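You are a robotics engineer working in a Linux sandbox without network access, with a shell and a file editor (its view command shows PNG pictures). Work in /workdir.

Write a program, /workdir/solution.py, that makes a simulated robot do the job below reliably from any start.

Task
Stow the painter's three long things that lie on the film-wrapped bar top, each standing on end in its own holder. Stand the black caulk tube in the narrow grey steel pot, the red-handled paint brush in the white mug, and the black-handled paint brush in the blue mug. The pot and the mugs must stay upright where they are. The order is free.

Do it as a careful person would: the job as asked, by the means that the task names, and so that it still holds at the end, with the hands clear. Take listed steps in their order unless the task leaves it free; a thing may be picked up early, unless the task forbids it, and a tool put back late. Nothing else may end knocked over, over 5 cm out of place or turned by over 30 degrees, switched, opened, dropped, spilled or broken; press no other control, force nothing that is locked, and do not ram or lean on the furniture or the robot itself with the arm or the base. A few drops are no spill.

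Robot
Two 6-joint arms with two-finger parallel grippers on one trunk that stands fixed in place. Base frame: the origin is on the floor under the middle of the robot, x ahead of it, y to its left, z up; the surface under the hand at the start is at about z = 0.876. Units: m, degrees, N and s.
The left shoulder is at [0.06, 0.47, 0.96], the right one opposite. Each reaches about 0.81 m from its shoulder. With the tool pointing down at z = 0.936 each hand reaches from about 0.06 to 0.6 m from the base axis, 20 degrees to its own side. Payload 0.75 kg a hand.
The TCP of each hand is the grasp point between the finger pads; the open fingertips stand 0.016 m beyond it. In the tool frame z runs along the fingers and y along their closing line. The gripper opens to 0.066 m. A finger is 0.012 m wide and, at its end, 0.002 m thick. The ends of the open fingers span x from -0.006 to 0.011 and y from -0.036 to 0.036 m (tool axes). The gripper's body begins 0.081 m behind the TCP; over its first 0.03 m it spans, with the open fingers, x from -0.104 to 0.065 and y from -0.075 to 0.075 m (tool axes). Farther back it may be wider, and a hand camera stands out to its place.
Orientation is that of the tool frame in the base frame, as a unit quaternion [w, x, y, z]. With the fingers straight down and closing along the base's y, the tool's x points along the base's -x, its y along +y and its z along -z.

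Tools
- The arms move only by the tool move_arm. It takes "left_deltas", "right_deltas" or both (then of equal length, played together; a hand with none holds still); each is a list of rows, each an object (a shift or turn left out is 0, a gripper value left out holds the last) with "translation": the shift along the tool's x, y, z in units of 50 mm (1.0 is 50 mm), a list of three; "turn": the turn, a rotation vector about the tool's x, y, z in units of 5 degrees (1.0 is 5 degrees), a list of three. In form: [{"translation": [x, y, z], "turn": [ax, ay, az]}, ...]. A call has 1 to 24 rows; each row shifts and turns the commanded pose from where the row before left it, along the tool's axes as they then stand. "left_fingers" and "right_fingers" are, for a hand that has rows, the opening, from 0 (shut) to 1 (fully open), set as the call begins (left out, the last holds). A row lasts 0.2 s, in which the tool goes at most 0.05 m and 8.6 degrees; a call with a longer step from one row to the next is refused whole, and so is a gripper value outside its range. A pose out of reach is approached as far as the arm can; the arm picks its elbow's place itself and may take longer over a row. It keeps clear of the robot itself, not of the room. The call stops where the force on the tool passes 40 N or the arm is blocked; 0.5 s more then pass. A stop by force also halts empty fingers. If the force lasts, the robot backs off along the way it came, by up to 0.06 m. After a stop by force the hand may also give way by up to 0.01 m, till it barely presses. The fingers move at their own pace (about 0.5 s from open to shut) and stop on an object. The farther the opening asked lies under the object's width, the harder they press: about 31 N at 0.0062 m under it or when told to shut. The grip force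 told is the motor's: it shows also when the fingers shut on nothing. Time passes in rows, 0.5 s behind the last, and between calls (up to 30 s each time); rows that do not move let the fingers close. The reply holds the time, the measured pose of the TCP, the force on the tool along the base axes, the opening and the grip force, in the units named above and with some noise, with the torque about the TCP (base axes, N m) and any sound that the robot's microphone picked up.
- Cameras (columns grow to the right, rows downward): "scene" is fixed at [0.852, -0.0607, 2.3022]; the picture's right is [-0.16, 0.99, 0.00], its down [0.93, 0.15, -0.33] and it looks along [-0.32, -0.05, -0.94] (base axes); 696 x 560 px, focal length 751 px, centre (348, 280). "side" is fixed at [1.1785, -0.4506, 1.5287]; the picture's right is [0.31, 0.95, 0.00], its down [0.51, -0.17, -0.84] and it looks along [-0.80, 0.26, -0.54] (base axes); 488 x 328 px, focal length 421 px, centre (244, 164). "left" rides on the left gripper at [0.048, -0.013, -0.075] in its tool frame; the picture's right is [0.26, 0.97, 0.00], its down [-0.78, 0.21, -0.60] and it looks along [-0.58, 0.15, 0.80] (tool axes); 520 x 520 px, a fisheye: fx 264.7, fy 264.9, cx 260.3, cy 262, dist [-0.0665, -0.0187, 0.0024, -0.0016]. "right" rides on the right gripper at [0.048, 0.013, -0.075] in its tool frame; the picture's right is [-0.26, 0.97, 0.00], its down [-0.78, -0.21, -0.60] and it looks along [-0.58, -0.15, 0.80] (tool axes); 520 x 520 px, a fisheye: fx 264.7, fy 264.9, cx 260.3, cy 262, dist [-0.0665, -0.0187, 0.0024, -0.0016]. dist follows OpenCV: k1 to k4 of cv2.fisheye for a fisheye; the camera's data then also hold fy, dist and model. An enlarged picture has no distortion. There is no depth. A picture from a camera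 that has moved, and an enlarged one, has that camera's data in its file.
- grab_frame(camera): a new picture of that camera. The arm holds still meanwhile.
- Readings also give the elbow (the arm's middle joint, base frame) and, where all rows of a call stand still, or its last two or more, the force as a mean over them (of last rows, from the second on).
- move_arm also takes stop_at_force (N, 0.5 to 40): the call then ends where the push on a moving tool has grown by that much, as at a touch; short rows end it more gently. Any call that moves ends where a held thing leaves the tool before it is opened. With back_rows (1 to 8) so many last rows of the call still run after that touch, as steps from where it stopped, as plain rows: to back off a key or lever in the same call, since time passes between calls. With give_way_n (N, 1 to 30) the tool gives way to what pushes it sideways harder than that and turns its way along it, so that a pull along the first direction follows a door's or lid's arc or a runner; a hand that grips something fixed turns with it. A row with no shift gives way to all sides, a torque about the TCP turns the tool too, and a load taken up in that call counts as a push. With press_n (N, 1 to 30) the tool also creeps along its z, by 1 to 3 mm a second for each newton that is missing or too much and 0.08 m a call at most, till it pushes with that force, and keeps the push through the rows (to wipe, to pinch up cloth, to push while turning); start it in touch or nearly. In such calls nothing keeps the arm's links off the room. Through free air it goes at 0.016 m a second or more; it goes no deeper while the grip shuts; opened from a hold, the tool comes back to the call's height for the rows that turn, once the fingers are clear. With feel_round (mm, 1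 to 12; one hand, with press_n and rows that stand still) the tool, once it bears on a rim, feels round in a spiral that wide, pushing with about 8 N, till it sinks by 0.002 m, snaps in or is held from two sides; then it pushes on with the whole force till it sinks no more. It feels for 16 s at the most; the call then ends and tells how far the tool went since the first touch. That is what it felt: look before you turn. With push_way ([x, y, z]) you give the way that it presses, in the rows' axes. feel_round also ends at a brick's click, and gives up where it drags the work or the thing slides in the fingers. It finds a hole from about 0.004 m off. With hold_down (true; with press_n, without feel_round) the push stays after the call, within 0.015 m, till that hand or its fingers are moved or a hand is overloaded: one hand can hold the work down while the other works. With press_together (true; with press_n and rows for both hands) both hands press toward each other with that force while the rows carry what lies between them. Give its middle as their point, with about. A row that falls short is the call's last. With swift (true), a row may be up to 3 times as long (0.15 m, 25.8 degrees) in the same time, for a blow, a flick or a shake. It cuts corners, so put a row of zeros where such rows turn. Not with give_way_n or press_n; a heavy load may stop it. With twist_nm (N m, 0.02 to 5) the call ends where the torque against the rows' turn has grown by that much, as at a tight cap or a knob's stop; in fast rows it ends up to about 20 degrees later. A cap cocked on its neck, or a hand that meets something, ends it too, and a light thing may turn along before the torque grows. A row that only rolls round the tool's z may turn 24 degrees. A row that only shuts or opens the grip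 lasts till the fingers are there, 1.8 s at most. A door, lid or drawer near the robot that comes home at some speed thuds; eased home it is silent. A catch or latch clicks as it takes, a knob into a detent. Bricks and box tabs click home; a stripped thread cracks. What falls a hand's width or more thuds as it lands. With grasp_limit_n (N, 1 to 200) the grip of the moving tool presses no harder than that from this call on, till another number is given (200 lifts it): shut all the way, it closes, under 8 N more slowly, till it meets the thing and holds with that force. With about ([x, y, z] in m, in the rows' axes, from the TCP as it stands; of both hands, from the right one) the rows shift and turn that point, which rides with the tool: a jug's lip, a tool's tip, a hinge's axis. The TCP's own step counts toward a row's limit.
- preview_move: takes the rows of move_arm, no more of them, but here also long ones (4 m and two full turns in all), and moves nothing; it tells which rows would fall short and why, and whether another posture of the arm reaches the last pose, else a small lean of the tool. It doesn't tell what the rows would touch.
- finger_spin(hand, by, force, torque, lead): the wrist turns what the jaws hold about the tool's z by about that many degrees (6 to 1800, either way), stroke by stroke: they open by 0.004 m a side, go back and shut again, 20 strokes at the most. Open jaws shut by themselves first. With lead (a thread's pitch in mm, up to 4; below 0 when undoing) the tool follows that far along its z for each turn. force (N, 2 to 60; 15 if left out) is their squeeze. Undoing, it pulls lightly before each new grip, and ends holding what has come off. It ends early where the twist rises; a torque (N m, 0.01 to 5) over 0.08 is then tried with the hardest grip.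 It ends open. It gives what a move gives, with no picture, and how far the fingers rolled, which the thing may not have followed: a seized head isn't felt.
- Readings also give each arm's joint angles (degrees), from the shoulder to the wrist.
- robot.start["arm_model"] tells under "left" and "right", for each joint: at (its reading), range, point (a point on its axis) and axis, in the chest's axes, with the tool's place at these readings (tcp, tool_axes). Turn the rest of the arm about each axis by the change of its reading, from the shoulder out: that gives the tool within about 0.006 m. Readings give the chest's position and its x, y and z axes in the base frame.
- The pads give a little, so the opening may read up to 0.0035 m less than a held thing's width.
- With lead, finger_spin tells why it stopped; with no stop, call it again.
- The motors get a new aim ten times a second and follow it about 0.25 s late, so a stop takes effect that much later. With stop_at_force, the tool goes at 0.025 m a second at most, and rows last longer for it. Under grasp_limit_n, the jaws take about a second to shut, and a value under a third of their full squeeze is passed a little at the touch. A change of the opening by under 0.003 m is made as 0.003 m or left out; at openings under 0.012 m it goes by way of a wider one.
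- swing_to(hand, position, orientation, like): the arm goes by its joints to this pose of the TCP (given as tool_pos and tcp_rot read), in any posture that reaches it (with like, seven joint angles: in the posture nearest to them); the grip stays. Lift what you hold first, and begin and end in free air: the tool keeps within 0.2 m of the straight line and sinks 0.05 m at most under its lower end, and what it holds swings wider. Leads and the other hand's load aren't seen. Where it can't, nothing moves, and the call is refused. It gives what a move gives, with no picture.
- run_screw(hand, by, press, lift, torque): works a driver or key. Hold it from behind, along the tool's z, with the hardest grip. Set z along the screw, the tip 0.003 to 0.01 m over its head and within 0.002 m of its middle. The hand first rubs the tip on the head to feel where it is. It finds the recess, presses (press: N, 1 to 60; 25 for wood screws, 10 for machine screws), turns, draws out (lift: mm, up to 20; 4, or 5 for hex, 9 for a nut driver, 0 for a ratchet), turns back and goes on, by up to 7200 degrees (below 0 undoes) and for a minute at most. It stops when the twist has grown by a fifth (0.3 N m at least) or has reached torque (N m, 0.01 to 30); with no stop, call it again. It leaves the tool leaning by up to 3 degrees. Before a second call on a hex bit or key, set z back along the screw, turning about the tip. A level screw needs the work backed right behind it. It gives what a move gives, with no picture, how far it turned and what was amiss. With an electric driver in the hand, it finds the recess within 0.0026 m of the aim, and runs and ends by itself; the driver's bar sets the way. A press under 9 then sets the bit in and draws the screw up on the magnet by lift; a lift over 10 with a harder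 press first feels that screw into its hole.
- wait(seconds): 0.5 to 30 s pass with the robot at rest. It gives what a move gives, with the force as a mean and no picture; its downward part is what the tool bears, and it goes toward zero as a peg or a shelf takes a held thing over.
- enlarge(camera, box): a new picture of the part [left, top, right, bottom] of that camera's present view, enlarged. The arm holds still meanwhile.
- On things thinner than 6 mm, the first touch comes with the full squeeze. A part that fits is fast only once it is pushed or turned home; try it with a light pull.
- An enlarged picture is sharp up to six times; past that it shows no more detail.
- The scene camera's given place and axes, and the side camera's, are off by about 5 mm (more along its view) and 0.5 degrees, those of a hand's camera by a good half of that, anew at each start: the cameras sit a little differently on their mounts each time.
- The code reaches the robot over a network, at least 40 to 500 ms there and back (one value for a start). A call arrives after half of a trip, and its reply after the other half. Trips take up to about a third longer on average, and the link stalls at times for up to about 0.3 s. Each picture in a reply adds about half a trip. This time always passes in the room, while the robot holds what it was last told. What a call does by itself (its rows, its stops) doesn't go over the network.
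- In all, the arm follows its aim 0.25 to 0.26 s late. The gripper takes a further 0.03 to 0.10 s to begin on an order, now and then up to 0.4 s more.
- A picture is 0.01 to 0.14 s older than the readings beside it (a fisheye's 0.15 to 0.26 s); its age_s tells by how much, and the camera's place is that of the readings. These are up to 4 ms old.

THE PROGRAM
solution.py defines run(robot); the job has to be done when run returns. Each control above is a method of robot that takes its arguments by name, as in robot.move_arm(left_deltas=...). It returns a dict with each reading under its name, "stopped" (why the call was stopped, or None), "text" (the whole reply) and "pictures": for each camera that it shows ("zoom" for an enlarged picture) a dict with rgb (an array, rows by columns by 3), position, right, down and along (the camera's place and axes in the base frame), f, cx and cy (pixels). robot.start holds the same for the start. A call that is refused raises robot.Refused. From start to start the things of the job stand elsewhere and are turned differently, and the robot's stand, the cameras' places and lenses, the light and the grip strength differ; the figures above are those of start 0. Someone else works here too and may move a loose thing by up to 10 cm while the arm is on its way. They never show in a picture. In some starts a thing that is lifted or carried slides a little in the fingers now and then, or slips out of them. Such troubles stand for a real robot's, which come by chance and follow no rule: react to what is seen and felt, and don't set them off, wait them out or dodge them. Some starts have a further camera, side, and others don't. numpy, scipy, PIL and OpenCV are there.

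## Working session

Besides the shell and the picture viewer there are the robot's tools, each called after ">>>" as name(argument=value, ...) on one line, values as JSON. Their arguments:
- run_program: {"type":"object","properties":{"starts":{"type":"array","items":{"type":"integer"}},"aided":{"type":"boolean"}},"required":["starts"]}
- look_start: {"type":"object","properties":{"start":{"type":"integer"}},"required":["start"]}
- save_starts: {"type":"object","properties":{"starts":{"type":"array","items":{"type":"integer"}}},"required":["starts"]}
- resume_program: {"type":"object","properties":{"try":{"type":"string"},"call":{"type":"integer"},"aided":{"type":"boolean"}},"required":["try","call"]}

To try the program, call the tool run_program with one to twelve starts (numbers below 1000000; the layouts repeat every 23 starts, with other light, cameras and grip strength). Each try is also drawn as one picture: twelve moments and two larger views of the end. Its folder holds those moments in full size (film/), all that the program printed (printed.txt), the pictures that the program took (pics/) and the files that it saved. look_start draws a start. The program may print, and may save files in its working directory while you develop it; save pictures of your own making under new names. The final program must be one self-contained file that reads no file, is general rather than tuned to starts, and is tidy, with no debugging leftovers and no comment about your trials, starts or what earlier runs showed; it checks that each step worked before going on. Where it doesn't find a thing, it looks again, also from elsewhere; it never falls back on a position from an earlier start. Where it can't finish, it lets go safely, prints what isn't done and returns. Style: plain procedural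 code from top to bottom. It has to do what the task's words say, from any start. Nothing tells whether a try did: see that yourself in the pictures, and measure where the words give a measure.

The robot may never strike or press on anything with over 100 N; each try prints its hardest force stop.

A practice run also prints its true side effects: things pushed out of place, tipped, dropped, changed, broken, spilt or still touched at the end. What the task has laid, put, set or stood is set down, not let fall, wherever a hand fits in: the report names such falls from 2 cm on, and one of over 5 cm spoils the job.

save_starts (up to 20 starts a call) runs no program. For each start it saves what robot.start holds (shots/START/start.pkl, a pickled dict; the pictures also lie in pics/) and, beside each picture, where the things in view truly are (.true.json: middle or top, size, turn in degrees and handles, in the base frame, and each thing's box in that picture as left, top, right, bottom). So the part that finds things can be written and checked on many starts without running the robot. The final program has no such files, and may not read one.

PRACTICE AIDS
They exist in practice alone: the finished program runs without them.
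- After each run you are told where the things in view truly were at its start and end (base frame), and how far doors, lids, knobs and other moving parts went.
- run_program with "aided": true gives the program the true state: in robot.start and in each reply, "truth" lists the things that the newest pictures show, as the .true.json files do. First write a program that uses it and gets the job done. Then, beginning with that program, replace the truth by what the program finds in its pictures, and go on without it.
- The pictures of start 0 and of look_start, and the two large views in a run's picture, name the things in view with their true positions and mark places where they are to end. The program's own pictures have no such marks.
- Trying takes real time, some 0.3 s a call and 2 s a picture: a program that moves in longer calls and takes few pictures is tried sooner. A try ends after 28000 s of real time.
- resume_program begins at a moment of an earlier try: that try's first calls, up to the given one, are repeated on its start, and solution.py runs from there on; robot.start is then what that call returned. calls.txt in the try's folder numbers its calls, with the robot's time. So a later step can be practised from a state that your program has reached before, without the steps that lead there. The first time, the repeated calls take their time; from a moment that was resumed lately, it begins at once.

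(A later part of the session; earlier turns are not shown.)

```bash
cd /workdir/work; sed -n 460,1000p main.py; cat harness.py; cat lg.py; cat zv.py
```

```text
# ---------------------------------------------------------------- planning

def obstacles(job, hand, but=()):
    """What the hand has to keep clear of, as cylinders: start, end, radius."""
    found = [(place(pose, x * EX + z0 * EZ), place(pose, x * EX + z1 * EZ), radius)
             for kind, pose in job.poses.items() if kind not in but for z0, z1, radius, x in BODY[kind]]
    for other in SIDE:
        found.append((shoulder(other) - 0.15 * EZ, shoulder(other) + 0.03 * EZ, 0.075))
        if other != hand:
            found += [(a, b, radius + 0.02) for a, b, radius in links(job, other)]
    return found


def load_balls(kind, grip):
    """Balls in the tool frame that cover a held thing."""
    return np.array([[*place(inv(grip), z * EZ), radius] for z0, z1, radius, _ in BODY[kind]
                     for z in np.linspace(z0 + radius / 2, z1 - radius / 2, int((z1 - z0) / 0.03) + 1)])


def carried(tools, balls):
    return balls[:, :3] @ np.swapaxes(tools[..., :3, :3], -1, -2) + tools[..., None, :3, 3]


def clearance(centres, radii, cylinders):
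    """The least gap between the balls and the cylinders."""
    least = np.full(centres.shape[:-1], 1.0)
    for a, b, radius in cylinders:
        d, length = centres - a, np.linalg.norm(b - a)
        along = d @ (b - a) / length
        out = np.sqrt(np.maximum(np.einsum('...i,...i', d, d) - along ** 2, 0)) - radius
        beyond = np.abs(along - length / 2) - length / 2
        gap = np.hypot(np.maximum(out, 0), np.maximum(beyond, 0)) + np.minimum(np.maximum(out, beyond), 0)
        least = np.minimum(least, gap)
    return (least - radii).min(-1)


def straying(job, centres, radii):
    """How far the balls reach into unknown room: past the outermost things on the bar, or behind the arms."""
    ys = [key_point(kind, pose)[1] for kind, pose in job.poses.items()] or [0]
    past = np.maximum(min(ys) - 0.04 - centres[..., 1], centres[..., 1] - max(ys) - 0.07) + radii
    return np.maximum(np.minimum(past, centres[..., 0] + radii - 0.45), radii - centres[..., 0]).clip(0).max(-1)


def hazard(job, hand, q, cylinders, load=None):
    """For an array of postures: a cost for strain and closeness, the least gap and the least joint slack."""
    tools, elbow = forward(hand, q)
    balls = HAND if load is None else np.vstack([HAND, load])
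    wrist = tools[..., :3, 3] - WRIST * tools[..., :3, 2]
    centres = np.concatenate([carried(tools, balls), np.stack([elbow, (elbow + wrist) / 2], -2)], -2)
    radii = np.append(balls[:, 3], (0.045, 0.04))
    gap = clearance(centres[..., :-2, :], radii[:-2], cylinders)
    gap = np.minimum(gap, clearance(centres[..., -1:, :], radii[-1:], cylinders))
    gap = np.minimum(gap, (centres[..., 2] - radii).min(-1) - TOP + 0.02 * (load is None))
    room = slack(q)
    strain = np.exp(-np.maximum(room / np.radians([5, 4, 6, 6, 7, 6]), -3)).sum(-1)
    strain += 0.4 * np.exp((np.radians(45) - q[..., 2]) / np.radians(14))
    cost = strain + 3 * np.exp(-np.maximum(gap, -0.04) / 0.013) + (straying(job, centres, radii) / 0.02) ** 2
    return cost, gap, room.min(-1)


def sequence_cost(job, hand, tools, cylinders):
    """The cost of sequences of tool poses (second last array axes) that straight moves will join."""
    q = inverse(hand, tools)
    cost, gap, room = hazard(job, hand, q, cylinders)
    jump = np.abs(np.diff(q, axis=-2)).max((-1, -2))
    return np.where((room.min(-1) > 0) & (gap.min(-1) > 0) & (jump < 1), cost.mean(-1) + jump ** 2, np.inf)


def grip_for(kind, tilt):
    """The tool's pose in the thing's frame, with the fingers tilted toward its foot."""
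    return frame(np.stack([EZ, EY, -EX], -1), GRIP_AT[kind] * EZ) @ turn(-tilt * EY) @ shift(-GRIP_DEPTH[kind] * EZ)


def raised(hand, tool, height):
    """The tool's pose that much higher, leaning away from the shoulder where the reach calls for it."""
    tool = shift(height * EZ) @ tool
    axis = unit(np.cross(tool[:3, 3] - shoulder(hand), EZ))
    leaning = np.array([turn(axis * lean, tool[:3, 3]) @ tool for lean in np.radians(np.arange(0, 36, 3))])
    return leaning[np.argmax(np.minimum(inverse(hand, leaning)[:, 2], np.radians(36)))]


def pick_cost(job, hand, kind, pose, grip):
    tools = np.array([raised(hand, pose @ grip, height) for height in (LOOK, LOOK / 2, 0)])
    leaned = np.linalg.norm(difference(tools[-1], pose @ grip)[1])
    return sequence_cost(job, hand, tools, obstacles(job, hand, [kind])) + 8 * leaned


def seat_for(kind, azimuth, lean):
    """The thing's pose in its holder's frame: the hand comes from azimuth, and the thing leans toward it."""
    face = heading(azimuth)
    axis = np.cos(lean) * EZ + np.sin(lean) * face
    return posed(kind, FLOOR[HOME[kind]] * EZ + 0.03 * lean * face + KEY[kind] * axis, axis, face)


def peek(hand, kind):
    """The tool's step aside that lets its camera see the holder past a thick thing."""
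    return shift(np.array([0, 0.055 * SIDE[hand], -0.025]) * (kind == 'tube'))


def best_seat(job, hand, kind, grip):
    """The cheapest way to stand a thing, gripped like this, in its holder: cost and seat."""
    holder = HOME[kind]
    leans = [0] if kind == 'tube' else np.radians([10, -10])
    seats = np.array([seat_for(kind, a, lean) for a in np.radians(np.arange(0, 360, 4)) for lean in leans])
    seated = shift(job.poses[holder][:3, 3]) @ seats @ grip
    over = shift((LENGTH[holder] + HOVER) * EZ) @ seated
    tools = np.stack([over @ peek(hand, kind), over, shift(0.06 * EZ) @ seated, seated, seated @ shift(-BACK_OFF * EZ)], 1)
    cost = sequence_cost(job, hand, tools, obstacles(job, hand, [kind, holder]))
    cost += 0.3 * (seated[:, 2, 2] > -0.05)
    return cost.min(), seats[cost.argmin()]


def best_grip(job, kind, pose):
    """The cheapest way to take a thing lying at pose to its holder: cost, hand and grip."""
    options = []
    for hand, tilt in itertools.product(SIDE, TILTS):
        grip = grip_for(kind, np.radians(tilt))
        cost = pick_cost(job, hand, kind, pose, grip) + ((tilt - 15) / 20) ** 2
        if np.isfinite(cost):
            cost += best_seat(job, hand, kind, grip)[0]
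        options.append((cost, hand, grip))
    return min(options, key=lambda option: option[0])


def route(job, hand, goal, load=None, but=()):
    """Tool poses along a smooth curve of the joints that keeps clear of everything."""
    start, end = joint_angles(job, hand), inverse(hand, goal)
    cylinders, rng = obstacles(job, hand, but), np.random.default_rng(0)
    _, gaps, rooms = hazard(job, hand, np.array([start, end]), cylinders, load)
    least_gap, least_room = min(0.02, gaps.min() - 0.002), min(0, rooms[0])

    def curves(bends, count):
        t = (1 - np.cos(np.linspace(0, np.pi, count)[:, None])) / 2
        return start + t * (end - start) + sum(4 * t ** (k + 1) * (1 - t) ** (3 - k) * bends[:, None, k] for k in range(3))

    def costs(bends):
        q = curves(bends, 30)
        tips = forward(hand, q)[0][..., :3, 3]
        cost, gap, _ = hazard(job, hand, q, cylinders, load)
        cost = cost.mean(-1) + 0.3 * cost[:, 6:-6].max(-1) + 300 * (least_gap - gap.min(-1)).clip(0)
        cost += 1.2 * (np.diff(q, axis=1) ** 2).sum((1, 2)) + 2 * np.linalg.norm(np.diff(tips, axis=1), axis=-1).sum(-1)
        if load is not None:
            cost += (((tips[:, [0, -1], 0].min() - 0.02 - tips[..., 0]).clip(0) / 0.05) ** 2).mean(-1)
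        return cost

    for width in (0.5, 1, 1.5):
        elite, spread = np.zeros((1, 3, 6)), width * np.tile([0.6, 0.6, 0.8, 1.0, 0.8, 1.0], (3, 1))
        for _ in range(10):
            bends = np.vstack([elite, elite.mean(0) + spread * rng.standard_normal((160, 3, 6))])
            elite = bends[np.argsort(costs(bends))[:16]]
            spread = 0.4 * spread + 0.6 * elite.std(0)
        q = curves(elite[:1], 300)[0]
        _, gap, room = hazard(job, hand, q, cylinders, load)
        if gap.min() > least_gap - 0.003 and room.min() > least_room - 0.03:
            return forward(hand, q)[0]
    raise Setback('no clear way for the %s arm' % hand)


# ---------------------------------------------------------------- moving

def holds(job, hand, kind):
    return abs(job.now[hand + '_width'] - 2 * RADIUS[kind] + 0.002) < 0.007


def follow(job, hand, poses, pace):
    """Move along poses that begin where the tool stands. Tells whether it went the whole way."""
    steps = [difference(a, b) for a, b in zip(poses, poses[1:])]
    effort = np.cumsum([0] + [max(np.linalg.norm(d) / 0.025, np.linalg.norm(w) / 0.1) for d, w in steps]) / pace
    marks = np.searchsorted(effort, np.linspace(0, effort[-1], int(effort[-1]) + 2))
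    steps = [difference(poses[a], poses[b]) for a, b in zip(marks, marks[1:])]
    rows = [{'translation': (d / 0.05).tolist(), 'turn': (np.degrees(w) / 5).tolist()} for d, w in steps] + [STILL]
    for first in range(0, len(rows), 24):
        job.now = job.robot.move_arm(**{hand + '_deltas': rows[first:first + 24]})
        if any(not holds(job, hand, kind) for kind in job.held):
            raise Setback('the %s slipped out of the fingers' % NAME[job.held[0]])
        # With the elbow nearly straight, the joints' friction alone can read as a force that stops the arm.
        if job.now['stopped'] and joint_angles(job, hand)[2] > np.radians(70):
            raise Setback('the %s arm was stopped: %s' % (hand, job.now['stopped']))
        if job.now['stopped']:
            return False
    return True


def move(job, hand, goal, pace):
    """Move straight to goal."""
    start = tool_pose(job, hand)
    d, w = difference(start, goal)
    return follow(job, hand, [start @ shift(t * d) @ turn(t * w) for t in np.linspace(0, 1, 80)], pace)


def settle(job, hand, goal, tolerance, tip=np.zeros(3), pace=0.5):
    """Move straight to goal, and go on adding what the soft, sticking joints fall short by.

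    Returns how far the tip (a point in the tool frame) is still off. Against an obstacle it gives up early.
    """
    added = np.zeros(3)
    for count in range(12):
        tool = tool_pose(job, hand)
        miss = place(goal, tip) - place(tool, tip)
        added += miss * (count > 0)
        close = np.linalg.norm(miss * [1, 1, 0.5]) < tolerance
        if close and np.linalg.norm(difference(tool, goal)[1]) < 8 * tolerance or np.linalg.norm(added) > 0.045:
            break
        move(job, hand, goal, pace)
    return np.linalg.norm(miss)


def travel(job, hand, goal, load=None, but=()):
    for pace in (1, 0.6, 0.4, 0.3):
        if follow(job, hand, route(job, hand, goal, load, but), pace):
            break
    if np.linalg.norm(difference(tool_pose(job, hand), goal)[0]) > 0.06 or settle(job, hand, goal, 0.006) > 0.025:
        raise Setback('the %s hand did not get where it should' % hand)


def touch_down(job, hand):
    """Lower the hand in small steps till it no longer sinks."""
    start, stalls = tool_pose(job, hand), 0
    for _ in range(14):
        height = tool_pose(job, hand)[2, 3]
        move(job, hand, shift((height - start[2, 3] - 0.004) * EZ) @ start, 0.2)
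        stalls = stalls + 1 if height - tool_pose(job, hand)[2, 3] < 0.0016 else 0
        if stalls == 2:
            return
    raise Setback('nothing was met on the way down')


def set_fingers(job, hand, opening):
    job.now = job.robot.move_arm(**{hand + '_deltas': [STILL] * 4, hand + '_fingers': opening})


def park(job, hand):
    """Bring the hand back over the robot's own platform, out of the cameras' way."""
    goal = frame(spin(EZ, SIDE[hand]) @ np.diag([-1, 1, -1]), (0.14, -0.2 * SIDE[hand], 1.1))
    if np.linalg.norm(difference(tool_pose(job, hand), goal)[0]) > 0.03:
        travel(job, hand, goal)


# ---------------------------------------------------------------- looking

def grab(job, camera):
    return prepare(job.robot.grab_frame(camera=camera)['pictures'][camera])


def without_gripper(job, hand, view):
    finger = FINGER + job.now[hand + '_width'] / 2 * EY
    for corners in (finger, finger * [1, -1, 1], RAIL):
        view = hiding(view, place(tool_pose(job, hand), corners), 3)
    return view


def hand_view(job, hand):
    """A picture from the hand's camera, less what the gripper itself covers."""
    return without_gripper(job, hand, grab(job, hand))


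def close_view(job, hand, view, point, radius):
    """An enlarged part of the hand camera's view: what lies within radius of point."""
    half = radius * view['f'] / np.linalg.norm(point - view['position'])
    middle = np.clip(project(view, point), half, len(view['rgb']) - half)
    box = np.concatenate([middle - half, middle + half]).astype(int).tolist()
    return without_gripper(job, hand, prepare(job.robot.enlarge(camera=hand, box=box)['pictures']['zoom']))


def fixed_view(job, camera):
    """A picture from a fixed camera, less what the arms cover."""
    view = grab(job, camera)
    if camera == 'scene':
        view['position'] = view['position'] + job.offset
    cube = np.array(list(itertools.product((-0.8, 0.8), repeat=3)))
    for a, b, radius in links(job, 'left') + links(job, 'right'):
        view = hiding(view, np.vstack([a + radius * cube, b + radius * cube]))
    return view


def search_near(view, kind, pose, half, leeway):
    """Look for a thing within half of where it was."""
    if kind in BORE:
        return find_holder(view, kind, [key_point(kind, pose)], half, leeway)
    angles = np.arctan2(pose[1, 2], pose[0, 2]) + np.radians(np.arange(-12, 13, 4))
    return find_lying(view, kind, key_point(kind, pose), (half, half), angles, leeway)


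def search_bar(view, kind):
    """Look for a thing anywhere on the bar."""
    if kind in BORE:
        centres = [np.array([x, y, TOP + 0.003 + LENGTH[kind]])
                   for x in np.arange(0.3, 0.8, 0.14) for y in np.arange(-0.63, 0.64, 0.14)]
        return find_holder(view, kind, centres, 0.07, 0.003)
    return find_lying(view, kind, np.array([0.52, 0, LEVEL[kind]]), (0.28, 0.68), np.radians(np.arange(0, 360, 4)), 0.003)


def survey(job, view):
    """Bring the places of the things up to date. Returns those that are no longer where they were."""
    def note(kind, pose):
        job.poses[kind] = with_handle(view, kind, pose) if kind in ('blue', 'white') else pose
        return hiding_thing(view, kind, pose)

    for kind in job.stowed + job.held:
        view = hiding_thing(view, kind, job.poses[kind])
    before, missing = dict(job.poses), []
    for kind in ('blue', 'white', 'pot', 'tube', 'red', 'black'):
        if kind in job.stowed + job.held:
            continue
        if kind not in before:
            missing.append(kind)
        elif trace(view, kind, before[kind], 0.002)['usable'].mean() > 0.65:
            score, pose = search_near(view, kind, before[kind], 0.02, 0.003)
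            if score > SURE:
                view = note(kind, pose)
            else:
                missing.append(kind)
    for kind in missing:
        score, pose = search_bar(view, kind)
        if score > SURE:
            view = note(kind, pose)
    if 'broom' not in job.poses:
        score, pose = find_broom(view)
        if score > SURE:
            job.poses['broom'] = pose
    return [kind for kind in before if np.linalg.norm(before[kind][:3, 3] - job.poses[kind][:3, 3]) > 0.015]


def correct_scene(job, kind, pose):
    """The hand's camera has found a thing at pose: put the scene camera's error right by it."""
    error = (key_point(kind, pose) - key_point(kind, job.poses[kind])) * [1, 1, 0]
    if np.linalg.norm(job.offset + error) < 0.04:
        job.offset = job.offset + error
        job.poses = {other: shift(error) @ job.poses[other] for other in job.poses}


def see_held(job, view, hand, kind, grip):
    """The grip as it is now: the thing may have slid or swung between the fingers."""
    tool, freedom = tool_pose(job, hand), (0.004, 0.003, 0.008, 0.02, 0.08, 0.02)
    score, pose = best_fit(view, kind, [tool @ inv(grip)], freedom)
    if score < 0.6:
        guesses = [tool @ turn(swing * EY) @ inv(grip) @ shift(slid * EZ)
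                   for swing in np.radians(np.arange(-40, 41, 8)) for slid in (-0.03, -0.015, 0, 0.015, 0.03)]
        score, pose = best_fit(view, kind, guesses, freedom)
    job.poses[kind] = pose
    return inv(pose) @ tool


# ---------------------------------------------------------------- the steps

def pick(job, hand, kind, grip):
    """Take a lying thing and lift it. Returns the grip as it came out."""
    pose = job.poses[kind]
    travel(job, hand, raised(hand, pose @ grip, LOOK))
    if survey(job, fixed_view(job, 'scene')):
        raise Setback('something on the bar was moved')
    for half, height in ((0.05, 0.06), (0.025, 0.028), (0.015, 0.018)):
        score, pose = search_near(hand_view(job, hand), kind, pose, half, 0.012)
        if score < 0.3:
            raise Setback('the %s is not where it was' % NAME[kind])
        pose = posed(kind, key_point(kind, pose), unit(pose[:3, 2] * [1, 1, 0]))
        settle(job, hand, raised(hand, pose @ grip, height), 0.0025)
    correct_scene(job, kind, pose)
    settle(job, hand, pose @ grip, 0.0015, pace=0.25)
    set_fingers(job, hand, 0)
    if not holds(job, hand, kind):
        raise Setback('the fingers missed the %s' % NAME[kind])
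    job.held = [kind]
    tool, load = tool_pose(job, hand), load_balls(kind, grip)
    lifts = np.array([raised(hand, shift(aside * heading(a)) @ tool, 0.06)
                      for aside in (0, 0.015) for a in np.radians(np.arange(0, 360, 45))])
    costs = hazard(job, hand, inverse(hand, lifts), obstacles(job, hand, [kind]), load)[0]
    settle(job, hand, lifts[costs.argmin()], 0.006, pace=0.4)
    return see_held(job, hand_view(job, hand), hand, kind, grip)


def sight(job, hand, kind, grip, holder_pose, first):
    """Measure the held thing and its holder in the hand's camera. Returns the grip and the holder's pose."""
    holder, view = HOME[kind], hand_view(job, hand)
    grip = see_held(job, view, hand, kind, grip)
    if first:
        score, holder_pose = search_near(hiding_thing(view, kind, job.poses[kind]), holder, holder_pose, 0.05, 0.012)
        if score < 0.4:
            raise Setback('the %s is not where it was' % NAME[holder])
    view = close_view(job, hand, view, key_point(holder, holder_pose) - 0.015 * EZ, RADIUS[holder] + 0.025)
    _, job.poses[kind] = fit(view, kind, job.poses[kind], np.array([5e-4, 5e-4, 5e-4, 0.01, 0.01, 0]), FINE)
    freedom = np.array([0.004, 0.004, 0.006, 0.03, 0.03, 0] if first else [0.004, 0.004, 3e-4, 0.001, 0.001, 0])
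    score, holder_pose = fit(hiding_thing(view, kind, job.poses[kind]), holder, holder_pose, freedom, (0.006,) + FINE)
    return inv(job.poses[kind]) @ tool_pose(job, hand), holder_pose


def insert(job, hand, kind, grip):
    """Carry a held thing over its holder and lower it till it stands on the bottom."""
    holder = HOME[kind]
    survey(job, fixed_view(job, 'scene'))
    cost, seat = best_seat(job, hand, kind, grip)
    if not np.isfinite(cost):
        raise Setback('the %s is out of reach' % NAME[holder])
    pose, depth = shift(job.poses[holder][:3, 3]), LENGTH[holder] - FLOOR[holder]
    travel(job, hand, shift((depth + HOVER) * EZ) @ pose @ seat @ grip @ peek(hand, kind), load_balls(kind, grip), [kind])
    tolerance = 0.0008 if kind == 'tube' else 0.002
    gaps = [0.03, 0.015, 0.007, -0.02, -0.055, 0.008 - depth] if kind == 'tube' else [0.02, -0.03, 0.008 - depth]
    for gap in gaps:
        grip, pose = sight(job, hand, kind, grip, pose, gap == gaps[0])
        foot = place(inv(pose), job.poses[kind][:3, 3]) - seat[:3, 3]
        aligned = pose @ shift(foot[2] * EZ) @ seat @ grip
        for height in np.linspace(foot[2], depth + gap, 2 + int((foot[2] - depth - gap) / 0.012))[1:]:
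            if settle(job, hand, shift((height - foot[2]) * EZ) @ aligned, tolerance, inv(grip)[:3, 3]) > 0.008:
                raise Setback('the %s does not go in' % NAME[kind])
    touch_down(job, hand)
    sight(job, hand, kind, grip, pose, False)
    set_fingers(job, hand, 1)
    job.held, job.stowed = [], job.stowed + [kind]
    job.poses[kind] = shift(job.poses[holder][:3, 3]) @ seat
    settle(job, hand, tool_pose(job, hand) @ shift(-BACK_OFF * EZ), 0.008)
    hand_view(job, hand)


def run(robot):
    job = SimpleNamespace(robot=robot, now=robot.start, poses={}, offset=np.zeros(3), held=[], stowed=[])
    for kind in HOME:
        for hand in SIDE:
            park(job, hand)
        survey(job, fixed_view(job, 'scene'))
        cost, hand, grip = best_grip(job, kind, job.poses[kind])
        grip = pick(job, hand, kind, grip)
        insert(job, hand, kind, grip)
    for hand in SIDE:
        park(job, hand)


# ======================= development harness
import pickle as _pickle, traceback as _tb
_LOG = []
def _f(x, n=1): return np.array2string(np.round(np.asarray(x, float), n), separator=',').replace(' ', '')
def _pp(kind, p): return '%s ax%s' % (_f(key_point(kind, p) * 1000, 0), _f(p[:3, 2], 3))
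class _R:
    def __init__(s, r): s.r, s.start, s.Refused, s.n, s.pic = r, r.start, r.Refused, 0, 0
    def __getattr__(s, name):
        def f(**kw):
            out = getattr(s.r, name)(**kw); s.n += 1
            _LOG.append(('call', s.n, name, kw, {k: v for k, v in out.items() if k != 'pictures'},
                         {c: {k: (cv2.imencode('.png', v)[1] if k == 'rgb' else v) for k, v in p.items()} for c, p in out.get('pictures', {}).items()}))
            if name == 'move_arm':
                h = 'left' if 'left_deltas' in kw else 'right'
                extra = {k: v for k, v in kw.items() if 'deltas' not in k}
                if extra or out['stopped'] or 'reach' in out['text'] or _VERBOSE:
                    print('  #%d t%.0f %s rows %d %s pos %s F %s w %.4f %s %s' % (s.n, out['time_s'], h, len(kw[h + '_deltas']), extra, _f(np.array(out[h + '_tool_pos']) * 1000), _f(out[h + '_force'], 0), out[h + '_width'], out['stopped'] or '', [l for l in out['text'].split('\n') if 'reach' in l] or ''))
            elif name == 'grab_frame': print('  #%d picture %s' % (s.n, kw['camera']))
            return out
        return f
_VERBOSE = True
def _wrap(name, show):
    g = globals().get(name)
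    if g is None: return
    def f(*a, **k):
        out = g(*a, **k)
        try: show(a, out)
        except Exception as e: print('show', name, repr(e))
        return out
    globals()[name] = f
def _s1(a, o):
    _LOG.append(('fit', a[1], o[0], o[1])); print('    near %s %.2f %s' % (a[1], o[0], _pp(a[1], o[1])))
_wrap('search_near', _s1)
_wrap('search_bar', lambda a, o: print('    bar %s %.2f %s' % (a[1], o[0], _pp(a[1], o[1]))))
_wrap('find_broom', lambda a, o: print('    broom %.2f %s' % (o[0], _pp('broom', o[1]))))
def _s2(a, g):
    p = a[0].poses[a[3]]; sc = likeness(a[1], a[3], p); _LOG.append(('held', a[3], sc, p))
    print('    held %s %.2f tcp in thing %s tilt %.1f side %.1f foot %s ax %s' % (a[3], sc, _f(g[:3, 3] * 1000), np.degrees(np.arcsin(-g[2, 2])), np.degrees(np.arcsin(g[2, 1])), _f(p[:3, 3] * 1000), _f(p[:3, 2], 3)))
_wrap('see_held', _s2)
_wrap('best_grip', lambda a, o: print('PLAN %s cost %.2f %s tilt %.0f' % (a[1], o[0], o[1], np.degrees(np.arcsin(-o[2][2, 2])))))
_wrap('correct_scene', lambda a, o: print('    offset', _f(a[0].offset * 1000)))
def _s4(a, o):
    job, kind = a[0], a[2]; p = job.poses[kind]; rel = inv(o[1]) @ p
    _LOG.append(('held', kind, 0, p)); _LOG.append(('fit', HOME[kind], 0, o[1]))
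    print('    SIGHT holder %s foot in holder %s ax %s' % (_pp(HOME[kind], o[1]), _f(rel[:3, 3] * 1000), _f(rel[:3, 2], 3)))
_wrap('sight', _s4)
def _s3(a, o):
    _LOG.append(('stand', a[2] if len(a) > 2 else None, o))
_run = run
def run(robot):
    _LOG.append(('call', 0, 'start', {}, {k: v for k, v in robot.start.items() if k != 'pictures'}, {}))
    try: _run(_R(robot))
    except Exception: print(_tb.format_exc())
    finally: _pickle.dump(_LOG, open('log.pkl', 'wb'))
import pickle,sys,glob
from ov import *
def rundir(n): return glob.glob(f'/workdir/runs/{int(n):03d}_*')[0]
def read(n):
    """list of dicts: n, cam, view (masked), now, truth, fits"""
    L=pickle.load(open(rundir(n)+'/log.pkl','rb')); out=[]; now={}
    for e in L:
        if e[0]=='call':
            now={**now,**e[4]}
            for c,p in e[5].items():
                p=dict(p,rgb=cv2.imdecode(p['rgb'],1))
                out.append(dict(n=e[1],cam=c,pic=p,now=now,truth=e[4].get('truth'),fits=[]))
        elif out: out[-1]['fits'].append(e)
    return out
def job_of(e):
    class R:
        def grab_frame(s,camera): return {'pictures':{camera:e['pic']}}
    return SimpleNamespace(robot=R(),now=e['now'],poses={},offset=np.zeros(3),held=[],stowed=[])
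def view_of(e):
    if e['cam']=='zoom': return prepare(e['pic'])
    return hand_view(job_of(e),e['cam']) if e['cam'] in SIDE else fixed_view(job_of(e),e['cam'])
if __name__=='__main__':
    E=read(sys.argv[1]); want=[int(a) for a in sys.argv[4:]]
    ims=[];lab=[]
    for e in E:
        if (want and e['n'] not in want) or (not want and e['cam'] in ('scene','side')): continue
        ims.append(overlay(view_of(e),[(f[1],f[3],(0,255,0) if f[0]=='fit' else (255,0,255)) for f in e['fits']],2))
        lab.append(f"{e['n']} "+' '.join(f'{f[1]} {f[2]:.2f}' for f in e['fits']))
    sheet(ims,int(sys.argv[2]),int(sys.argv[3]),'a.png',lab)
from lg import *
E=read(sys.argv[1]); want=[int(a) for a in sys.argv[4:]]
E=[e for e in E if not want or e['n'] in want]
sheet([e['pic']['rgb'] for e in E],int(sys.argv[2]),int(sys.argv[3]),'a.png',[e['n'] for e in E])
```

```bash
cd /workdir/work; cat ../runs/009_start1/printed.txt | cut -c1-190; python3 lg.py 9 4 500
```

```text
  #1 t4 left rows 13 {} pos [140.4,200.2,1098.3] F [4.,-13.,7.] w 0.0660  
  #2 t7 right rows 12 {} pos [141.7,-197.8,1098.] F [4.,12.,9.] w 0.0660  
  #3 picture scene
    bar blue 0.78 [606.,68.,975.] ax[-0.023,-0.003,1.]
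    bar white 0.76 [496.,309.,975.] ax[-0.008,-0.006,1.]
    bar pot 0.72 [637.,-397.,977.] ax[0.01,-0.001,1.]
    bar tube 0.60 [501.,-226.,903.] ax[-0.013,-0.999,-0.042]
    bar red 0.86 [410.,153.,892.] ax[-0.999,-0.014,0.034]
    bar black 0.65 [408.,75.,892.] ax[-0.999,0.004,0.038]
    broom 0.74 [642.,239.,972.] ax[0.645,-0.133,-0.752]
PLAN tube cost 0.50 right tilt 15
  #4 t16 right rows 16 {} pos [494.3,-228.5,1010.7] F [-19.,-7.,-5.] w 0.0660  
  #5 t17 right rows 2 {} pos [503.4,-225.,1011.5] F [-21.,-9.,-8.] w 0.0660  
  #6 picture scene
    near blue 0.78 [606.,67.,976.] ax[-0.023,-0.003,1.]
    near white 0.76 [495.,308.,976.] ax[-0.008,-0.005,1.]
    near pot 0.73 [638.,-397.,975.] ax[0.01,-0.001,1.]
    near red 0.86 [411.,153.,892.] ax[-0.999,-0.015,0.033]
    near black 0.65 [408.,75.,891.] ax[-0.999,-0.,0.042]
  #7 picture right
    near tube 0.68 [493.,-233.,901.] ax[0.006,-0.999,-0.044]
  #8 t20 right rows 6 {} pos [495.1,-229.,961.6] F [7.,3.,7.] w 0.0660  
  #9 t21 right rows 2 {} pos [493.8,-231.2,958.2] F [6.,5.,6.] w 0.0660  
  #10 picture right
    near tube 0.67 [492.,-233.,903.] ax[0.005,-0.999,-0.031]
  #11 t23 right rows 4 {} pos [492.1,-234.9,932.4] F [4.,2.,6.] w 0.0660  
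  #12 t24 right rows 2 {} pos [492.7,-233.2,926.7] F [6.,1.,6.] w 0.0660  
  #13 picture right
    near tube 0.56 [492.,-232.,901.] ax[0.004,-0.999,-0.041]
  #14 t25 right rows 2 {} pos [492.2,-231.4,918.6] F [4.,2.,6.] w 0.0660  
    offset [-8.5,-5.8,0.]
  #15 t27 right rows 5 {} pos [492.1,-230.4,899.1] F [2.,0.,6.] w 0.0660  
  #16 t28 right rows 4 {'right_fingers': 0} pos [492.,-230.,898.6] F [0.,0.,6.] w 0.0434  
  #17 t30 right rows 8 {} pos [475.7,-241.7,930.7] F [-2.,-1.,-14.] w 0.0434  
  #18 t32 right rows 4 {} pos [482.2,-241.7,958.5] F [3.,2.,-11.] w 0.0434  
  #19 picture right
    held tube 0.29 tcp in thing [0.4,1.3,124.6] tilt 20.2 side -0.4 foot [482.6,-117.7,946.1] ax [0.007,-0.995,0.096]
  #20 picture scene
    near blue 0.78 [597.,61.,977.] ax[-0.024,-0.004,1.]
    near white 0.77 [487.,302.,977.] ax[-0.008,-0.005,1.]
    near pot 0.72 [630.,-403.,974.] ax[0.01,-0.003,1.]
    near red 0.86 [402.,147.,892.] ax[-0.999,-0.015,0.032]
    near black 0.65 [399.,70.,891.] ax[-0.999,0.,0.042]
  #21 t39 right rows 19 {} pos [562.6,-419.5,1154.1] F [-8.,-3.,-9.] w 0.0430  
  #22 t40 right rows 2 {} pos [567.3,-419.6,1153.5] F [-17.,-7.,-10.] w 0.0430  
  #23 picture right
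    held tube 0.30 tcp in thing [-7.,2.,129.1] tilt 22.9 side 0.3 foot [571.,-416.1,1024.3] ax [-0.049,0.025,0.998]
    near pot 0.80 [637.,-402.,976.] ax[-0.004,-0.002,1.]
    SIGHT holder [635.,-402.,978.] ax[-0.002,0.002,1.] foot in holder [-63.8,-14.5,146.5] ax [-0.047,0.022,0.999]
  #25 t43 right rows 7 {} pos [639.,-405.7,1146.5] F [-27.,-13.,-15.] w 0.0430  
  #26 t44 right rows 2 {} pos [638.8,-407.5,1145.] F [-8.,-4.,-6.] w 0.0430  
  #27 t45 right rows 2 {} pos [638.7,-407.6,1144.7] F [6.,2.,0.] w 0.0430  
  #28 t46 right rows 2 {} pos [638.4,-407.8,1140.5] F [15.,7.,3.] w 0.0430  
  #29 t47 right rows 2 {} pos [638.,-408.3,1140.3] F [-9.,-3.,-11.] w 0.0430  
  #30 t48 right rows 2 {} pos [637.7,-408.5,1141.1] F [1.,1.,-6.] w 0.0430  
  #31 t49 right rows 2 {} pos [637.8,-408.4,1141.5] F [0.,1.,-10.] w 0.0430  
  #32 t50 right rows 2 {} pos [638.8,-407.1,1142.3] F [15.,6.,-4.] w 0.0430  
  #33 t51 right rows 2 {} pos [638.3,-407.,1143.1] F [11.,4.,-8.] w 0.0430  
  #34 t52 right rows 2 {} pos [636.9,-407.5,1147.7] F [21.,10.,-1.] w 0.0430  
  #35 t53 right rows 2 {} pos [636.6,-407.7,1147.9] F [28.,12.,3.] w 0.0430  
  #36 t54 right rows 2 {} pos [635.8,-408.4,1144.6] F [1.,-0.,-10.] w 0.0430  
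  #37 t55 right rows 2 {} pos [635.9,-408.5,1144.9] F [19.,9.,2.] w 0.0430  
  #38 t56 right rows 2 {} pos [637.8,-407.2,1134.5] F [20.,10.,3.] w 0.0430  
  #39 t57 right rows 2 {} pos [637.6,-408.,1136.1] F [6.,2.,-7.] w 0.0430  
  #40 t58 right rows 2 {} pos [637.2,-408.,1135.6] F [1.,0.,-9.] w 0.0430  
  #41 t59 right rows 2 {} pos [636.4,-408.8,1137.1] F [-8.,-5.,-14.] w 0.0430  
  #42 t60 right rows 2 {} pos [636.3,-408.4,1139.1] F [-3.,1.,-9.] w 0.0430  
  #43 t61 right rows 2 {} pos [636.7,-407.9,1138.7] F [-11.,-4.,-13.] w 0.0430  
  #44 t62 right rows 2 {} pos [636.7,-407.9,1138.9] F [10.,5.,-2.] w 0.0430  
  #45 t63 right rows 2 {} pos [636.6,-408.4,1139.4] F [10.,6.,1.] w 0.0430  
  #46 t64 right rows 2 {} pos [636.7,-408.4,1139.5] F [-4.,-1.,-6.] w 0.0430  
  #47 t65 right rows 2 {} pos [636.7,-408.5,1139.6] F [5.,2.,-0.] w 0.0430  
  #48 t66 right rows 2 {} pos [636.7,-408.7,1139.3] F [10.,6.,4.] w 0.0430  
  #49 picture right
    held tube 0.47 tcp in thing [-9.5,2.,131.3] tilt 20.2 side -0.6 foot [628.,-396.7,1008.5] ax [0.033,-0.025,0.999]
    SIGHT holder [634.,-401.,978.] ax[-0.003,0.003,1.] foot in holder [-6.2,4.3,130.6] ax [0.038,-0.026,0.999]
  #51 t68 right rows 2 {} pos [639.2,-410.3,1127.8] F [15.,7.,4.] w 0.0430  
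  #52 t69 right rows 2 {} pos [639.3,-409.1,1127.3] F [16.,8.,1.] w 0.0430  
  #53 t70 right rows 2 {} pos [639.7,-407.9,1126.8] F [20.,9.,1.] w 0.0430  
  #54 t71 right rows 2 {} pos [639.5,-407.8,1126.4] F [16.,7.,-4.] w 0.0430  
  #55 t72 right rows 2 {} pos [636.7,-409.,1132.6] F [29.,15.,1.] w 0.0430  
  #56 t73 right rows 2 {} pos [637.,-410.1,1132.8] F [12.,6.,-5.] w 0.0430  
  #57 t74 right rows 2 {} pos [636.2,-411.,1137.8] F [-2.,-1.,-8.] w 0.0430  
  #58 t75 right rows 2 {} pos [636.2,-411.,1138.1] F [-13.,-6.,-11.] w 0.0430  
  #59 t76 right rows 2 {} pos [637.,-410.6,1138.2] F [4.,2.,0.] w 0.0430  
  #60 t77 right rows 2 {} pos [637.8,-409.8,1137.1] F [8.,4.,3.] w 0.0430  
  #61 t78 right rows 2 {} pos [638.2,-410.1,1127.7] F [-15.,-8.,-9.] w 0.0430  
  #62 t80 right rows 2 {} pos [638.3,-409.1,1128.7] F [-21.,-11.,-12.] w 0.0430  
  #63 t80 right rows 2 {} pos [638.6,-408.9,1126.] F [13.,7.,3.] w 0.0430  
  #64 t82 right rows 2 {} pos [638.5,-408.7,1122.6] F [14.,7.,3.] w 0.0430  
  #65 t83 right rows 2 {} pos [638.4,-408.7,1122.3] F [14.,8.,1.] w 0.0430  
  #66 t84 right rows 2 {} pos [638.7,-409.2,1121.2] F [19.,10.,3.] w 0.0430  
  #67 t85 right rows 2 {} pos [638.9,-409.3,1120.7] F [21.,11.,1.] w 0.0430  
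  #68 t86 right rows 2 {} pos [638.8,-409.4,1120.8] F [3.,2.,-7.] w 0.0430  
  #69 t87 right rows 2 {} pos [638.5,-409.8,1121.7] F [22.,10.,-0.] w 0.0430  
  #70 t88 right rows 2 {} pos [638.4,-409.7,1121.4] F [6.,3.,-9.] w 0.0430  
  #71 t89 right rows 2 {} pos [638.3,-409.7,1121.9] F [6.,4.,-9.] w 0.0430  
  #72 t90 right rows 2 {} pos [638.1,-409.7,1123.1] F [5.,1.,-11.] w 0.0430  
  #73 t91 right rows 2 {} pos [637.5,-409.7,1125.5] F [10.,4.,-8.] w 0.0430  
  #74 picture right
    held tube 0.52 tcp in thing [-11.5,1.3,132.9] tilt 18.1 side -1.2 foot [628.5,-396.7,993.] ax [0.022,-0.024,0.999]
    SIGHT holder [634.,-400.,978.] ax[-0.003,0.003,1.] foot in holder [-6.1,3.4,115.1] ax [0.028,-0.024,0.999]
  #76 t93 right rows 2 {} pos [638.7,-410.,1124.] F [25.,12.,1.] w 0.0430  
  #77 t94 right rows 2 {} pos [639.1,-409.6,1124.1] F [18.,9.,1.] w 0.0430  
  #78 t95 right rows 2 {} pos [639.,-410.3,1124.8] F [13.,6.,2.] w 0.0430  
  #79 t96 right rows 2 {} pos [638.9,-410.,1122.3] F [3.,2.,-1.] w 0.0430  
  #80 t97 right rows 2 {} pos [638.3,-410.9,1120.8] F [2.,1.,0.] w 0.0430  
  #81 t98 right rows 2 {} pos [638.9,-410.8,1119.5] F [-3.,-0.,-0.] w 0.0430  
  #82 t99 right rows 2 {} pos [639.7,-410.4,1116.2] F [-10.,-4.,-3.] w 0.0430  
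  #83 t100 right rows 2 {} pos [640.,-410.2,1115.5] F [-22.,-10.,-10.] w 0.0430  
  #84 t101 right rows 2 {} pos [640.9,-409.5,1115.6] F [-2.,-1.,-3.] w 0.0430  
  #85 t102 right rows 2 {} pos [641.,-409.5,1115.4] F [9.,5.,-0.] w 0.0430  
  #86 t103 right rows 2 {} pos [639.6,-410.6,1115.9] F [-18.,-9.,-11.] w 0.0430  
  #87 t104 right rows 2 {} pos [640.1,-409.8,1116.6] F [9.,6.,-0.] w 0.0430  
  #88 picture right
    held tube 0.53 tcp in thing [-13.2,0.8,134.3] tilt 16.1 side -2.1 foot [628.7,-396.7,982.7] ax [0.029,-0.016,0.999]
    SIGHT holder [635.,-400.,978.] ax[-0.003,0.003,1.] foot in holder [-6.1,2.8,104.9] ax [0.032,-0.014,0.999]
  #90 t106 right rows 2 {} pos [641.6,-410.7,1115.7] F [10.,4.,2.] w 0.0430  
  #91 t107 right rows 2 {} pos [641.6,-410.5,1111.1] F [3.,1.,0.] w 0.0430  
  #92 t108 right rows 2 {} pos [641.7,-410.5,1110.9] F [-9.,-3.,-4.] w 0.0430  
  #93 t109 right rows 2 {} pos [641.6,-410.6,1110.7] F [2.,2.,3.] w 0.0430  
  #94 t110 right rows 2 {} pos [641.7,-410.7,1110.7] F [10.,6.,6.] w 0.0430  
  #95 t111 right rows 2 {} pos [641.4,-410.9,1110.8] F [-11.,-6.,-2.] w 0.0430  
  #96 t112 right rows 2 {} pos [641.7,-410.8,1110.7] F [-18.,-10.,-4.] w 0.0430  
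  #97 t113 right rows 2 {} pos [641.8,-410.7,1110.6] F [-3.,-0.,3.] w 0.0430  
  #98 t114 right rows 2 {} pos [642.,-410.5,1110.6] F [-9.,-2.,3.] w 0.0430  
  #99 t115 right rows 2 {} pos [642.1,-410.5,1110.3] F [-1.,1.,6.] w 0.0430  
  #100 t116 right rows 2 {} pos [642.3,-411.,1110.3] F [13.,8.,16.] w 0.0430  
  #101 t117 right rows 2 {} pos [640.6,-412.3,1110.3] F [15.,10.,21.] w 0.0430  
  #102 t118 right rows 2 {} pos [640.,-411.4,1110.1] F [-10.,-4.,14.] w 0.0430  
  #103 t119 right rows 2 {} pos [640.4,-411.1,1109.9] F [-16.,-7.,17.] w 0.0431  
  #104 t120 right rows 2 {} pos [641.1,-410.4,1109.8] F [-5.,0.,27.] w 0.0431  
Traceback (most recent call last):
  File "solution.py", line 938, in run
    try: _run(_R(robot))
         ~~~~^^^^^^^^^^^
  File "solution.py", line 882, in run
    insert(job, hand, kind, grip)
    ~~~~~~^^^^^^^^^^^^^^^^^^^^^^^
  File "solution.py", line 864, in insert
    raise Setback('the %s does not go in' % NAME[kind])
<run_path>.Setback: the caulk tube does not go in
```

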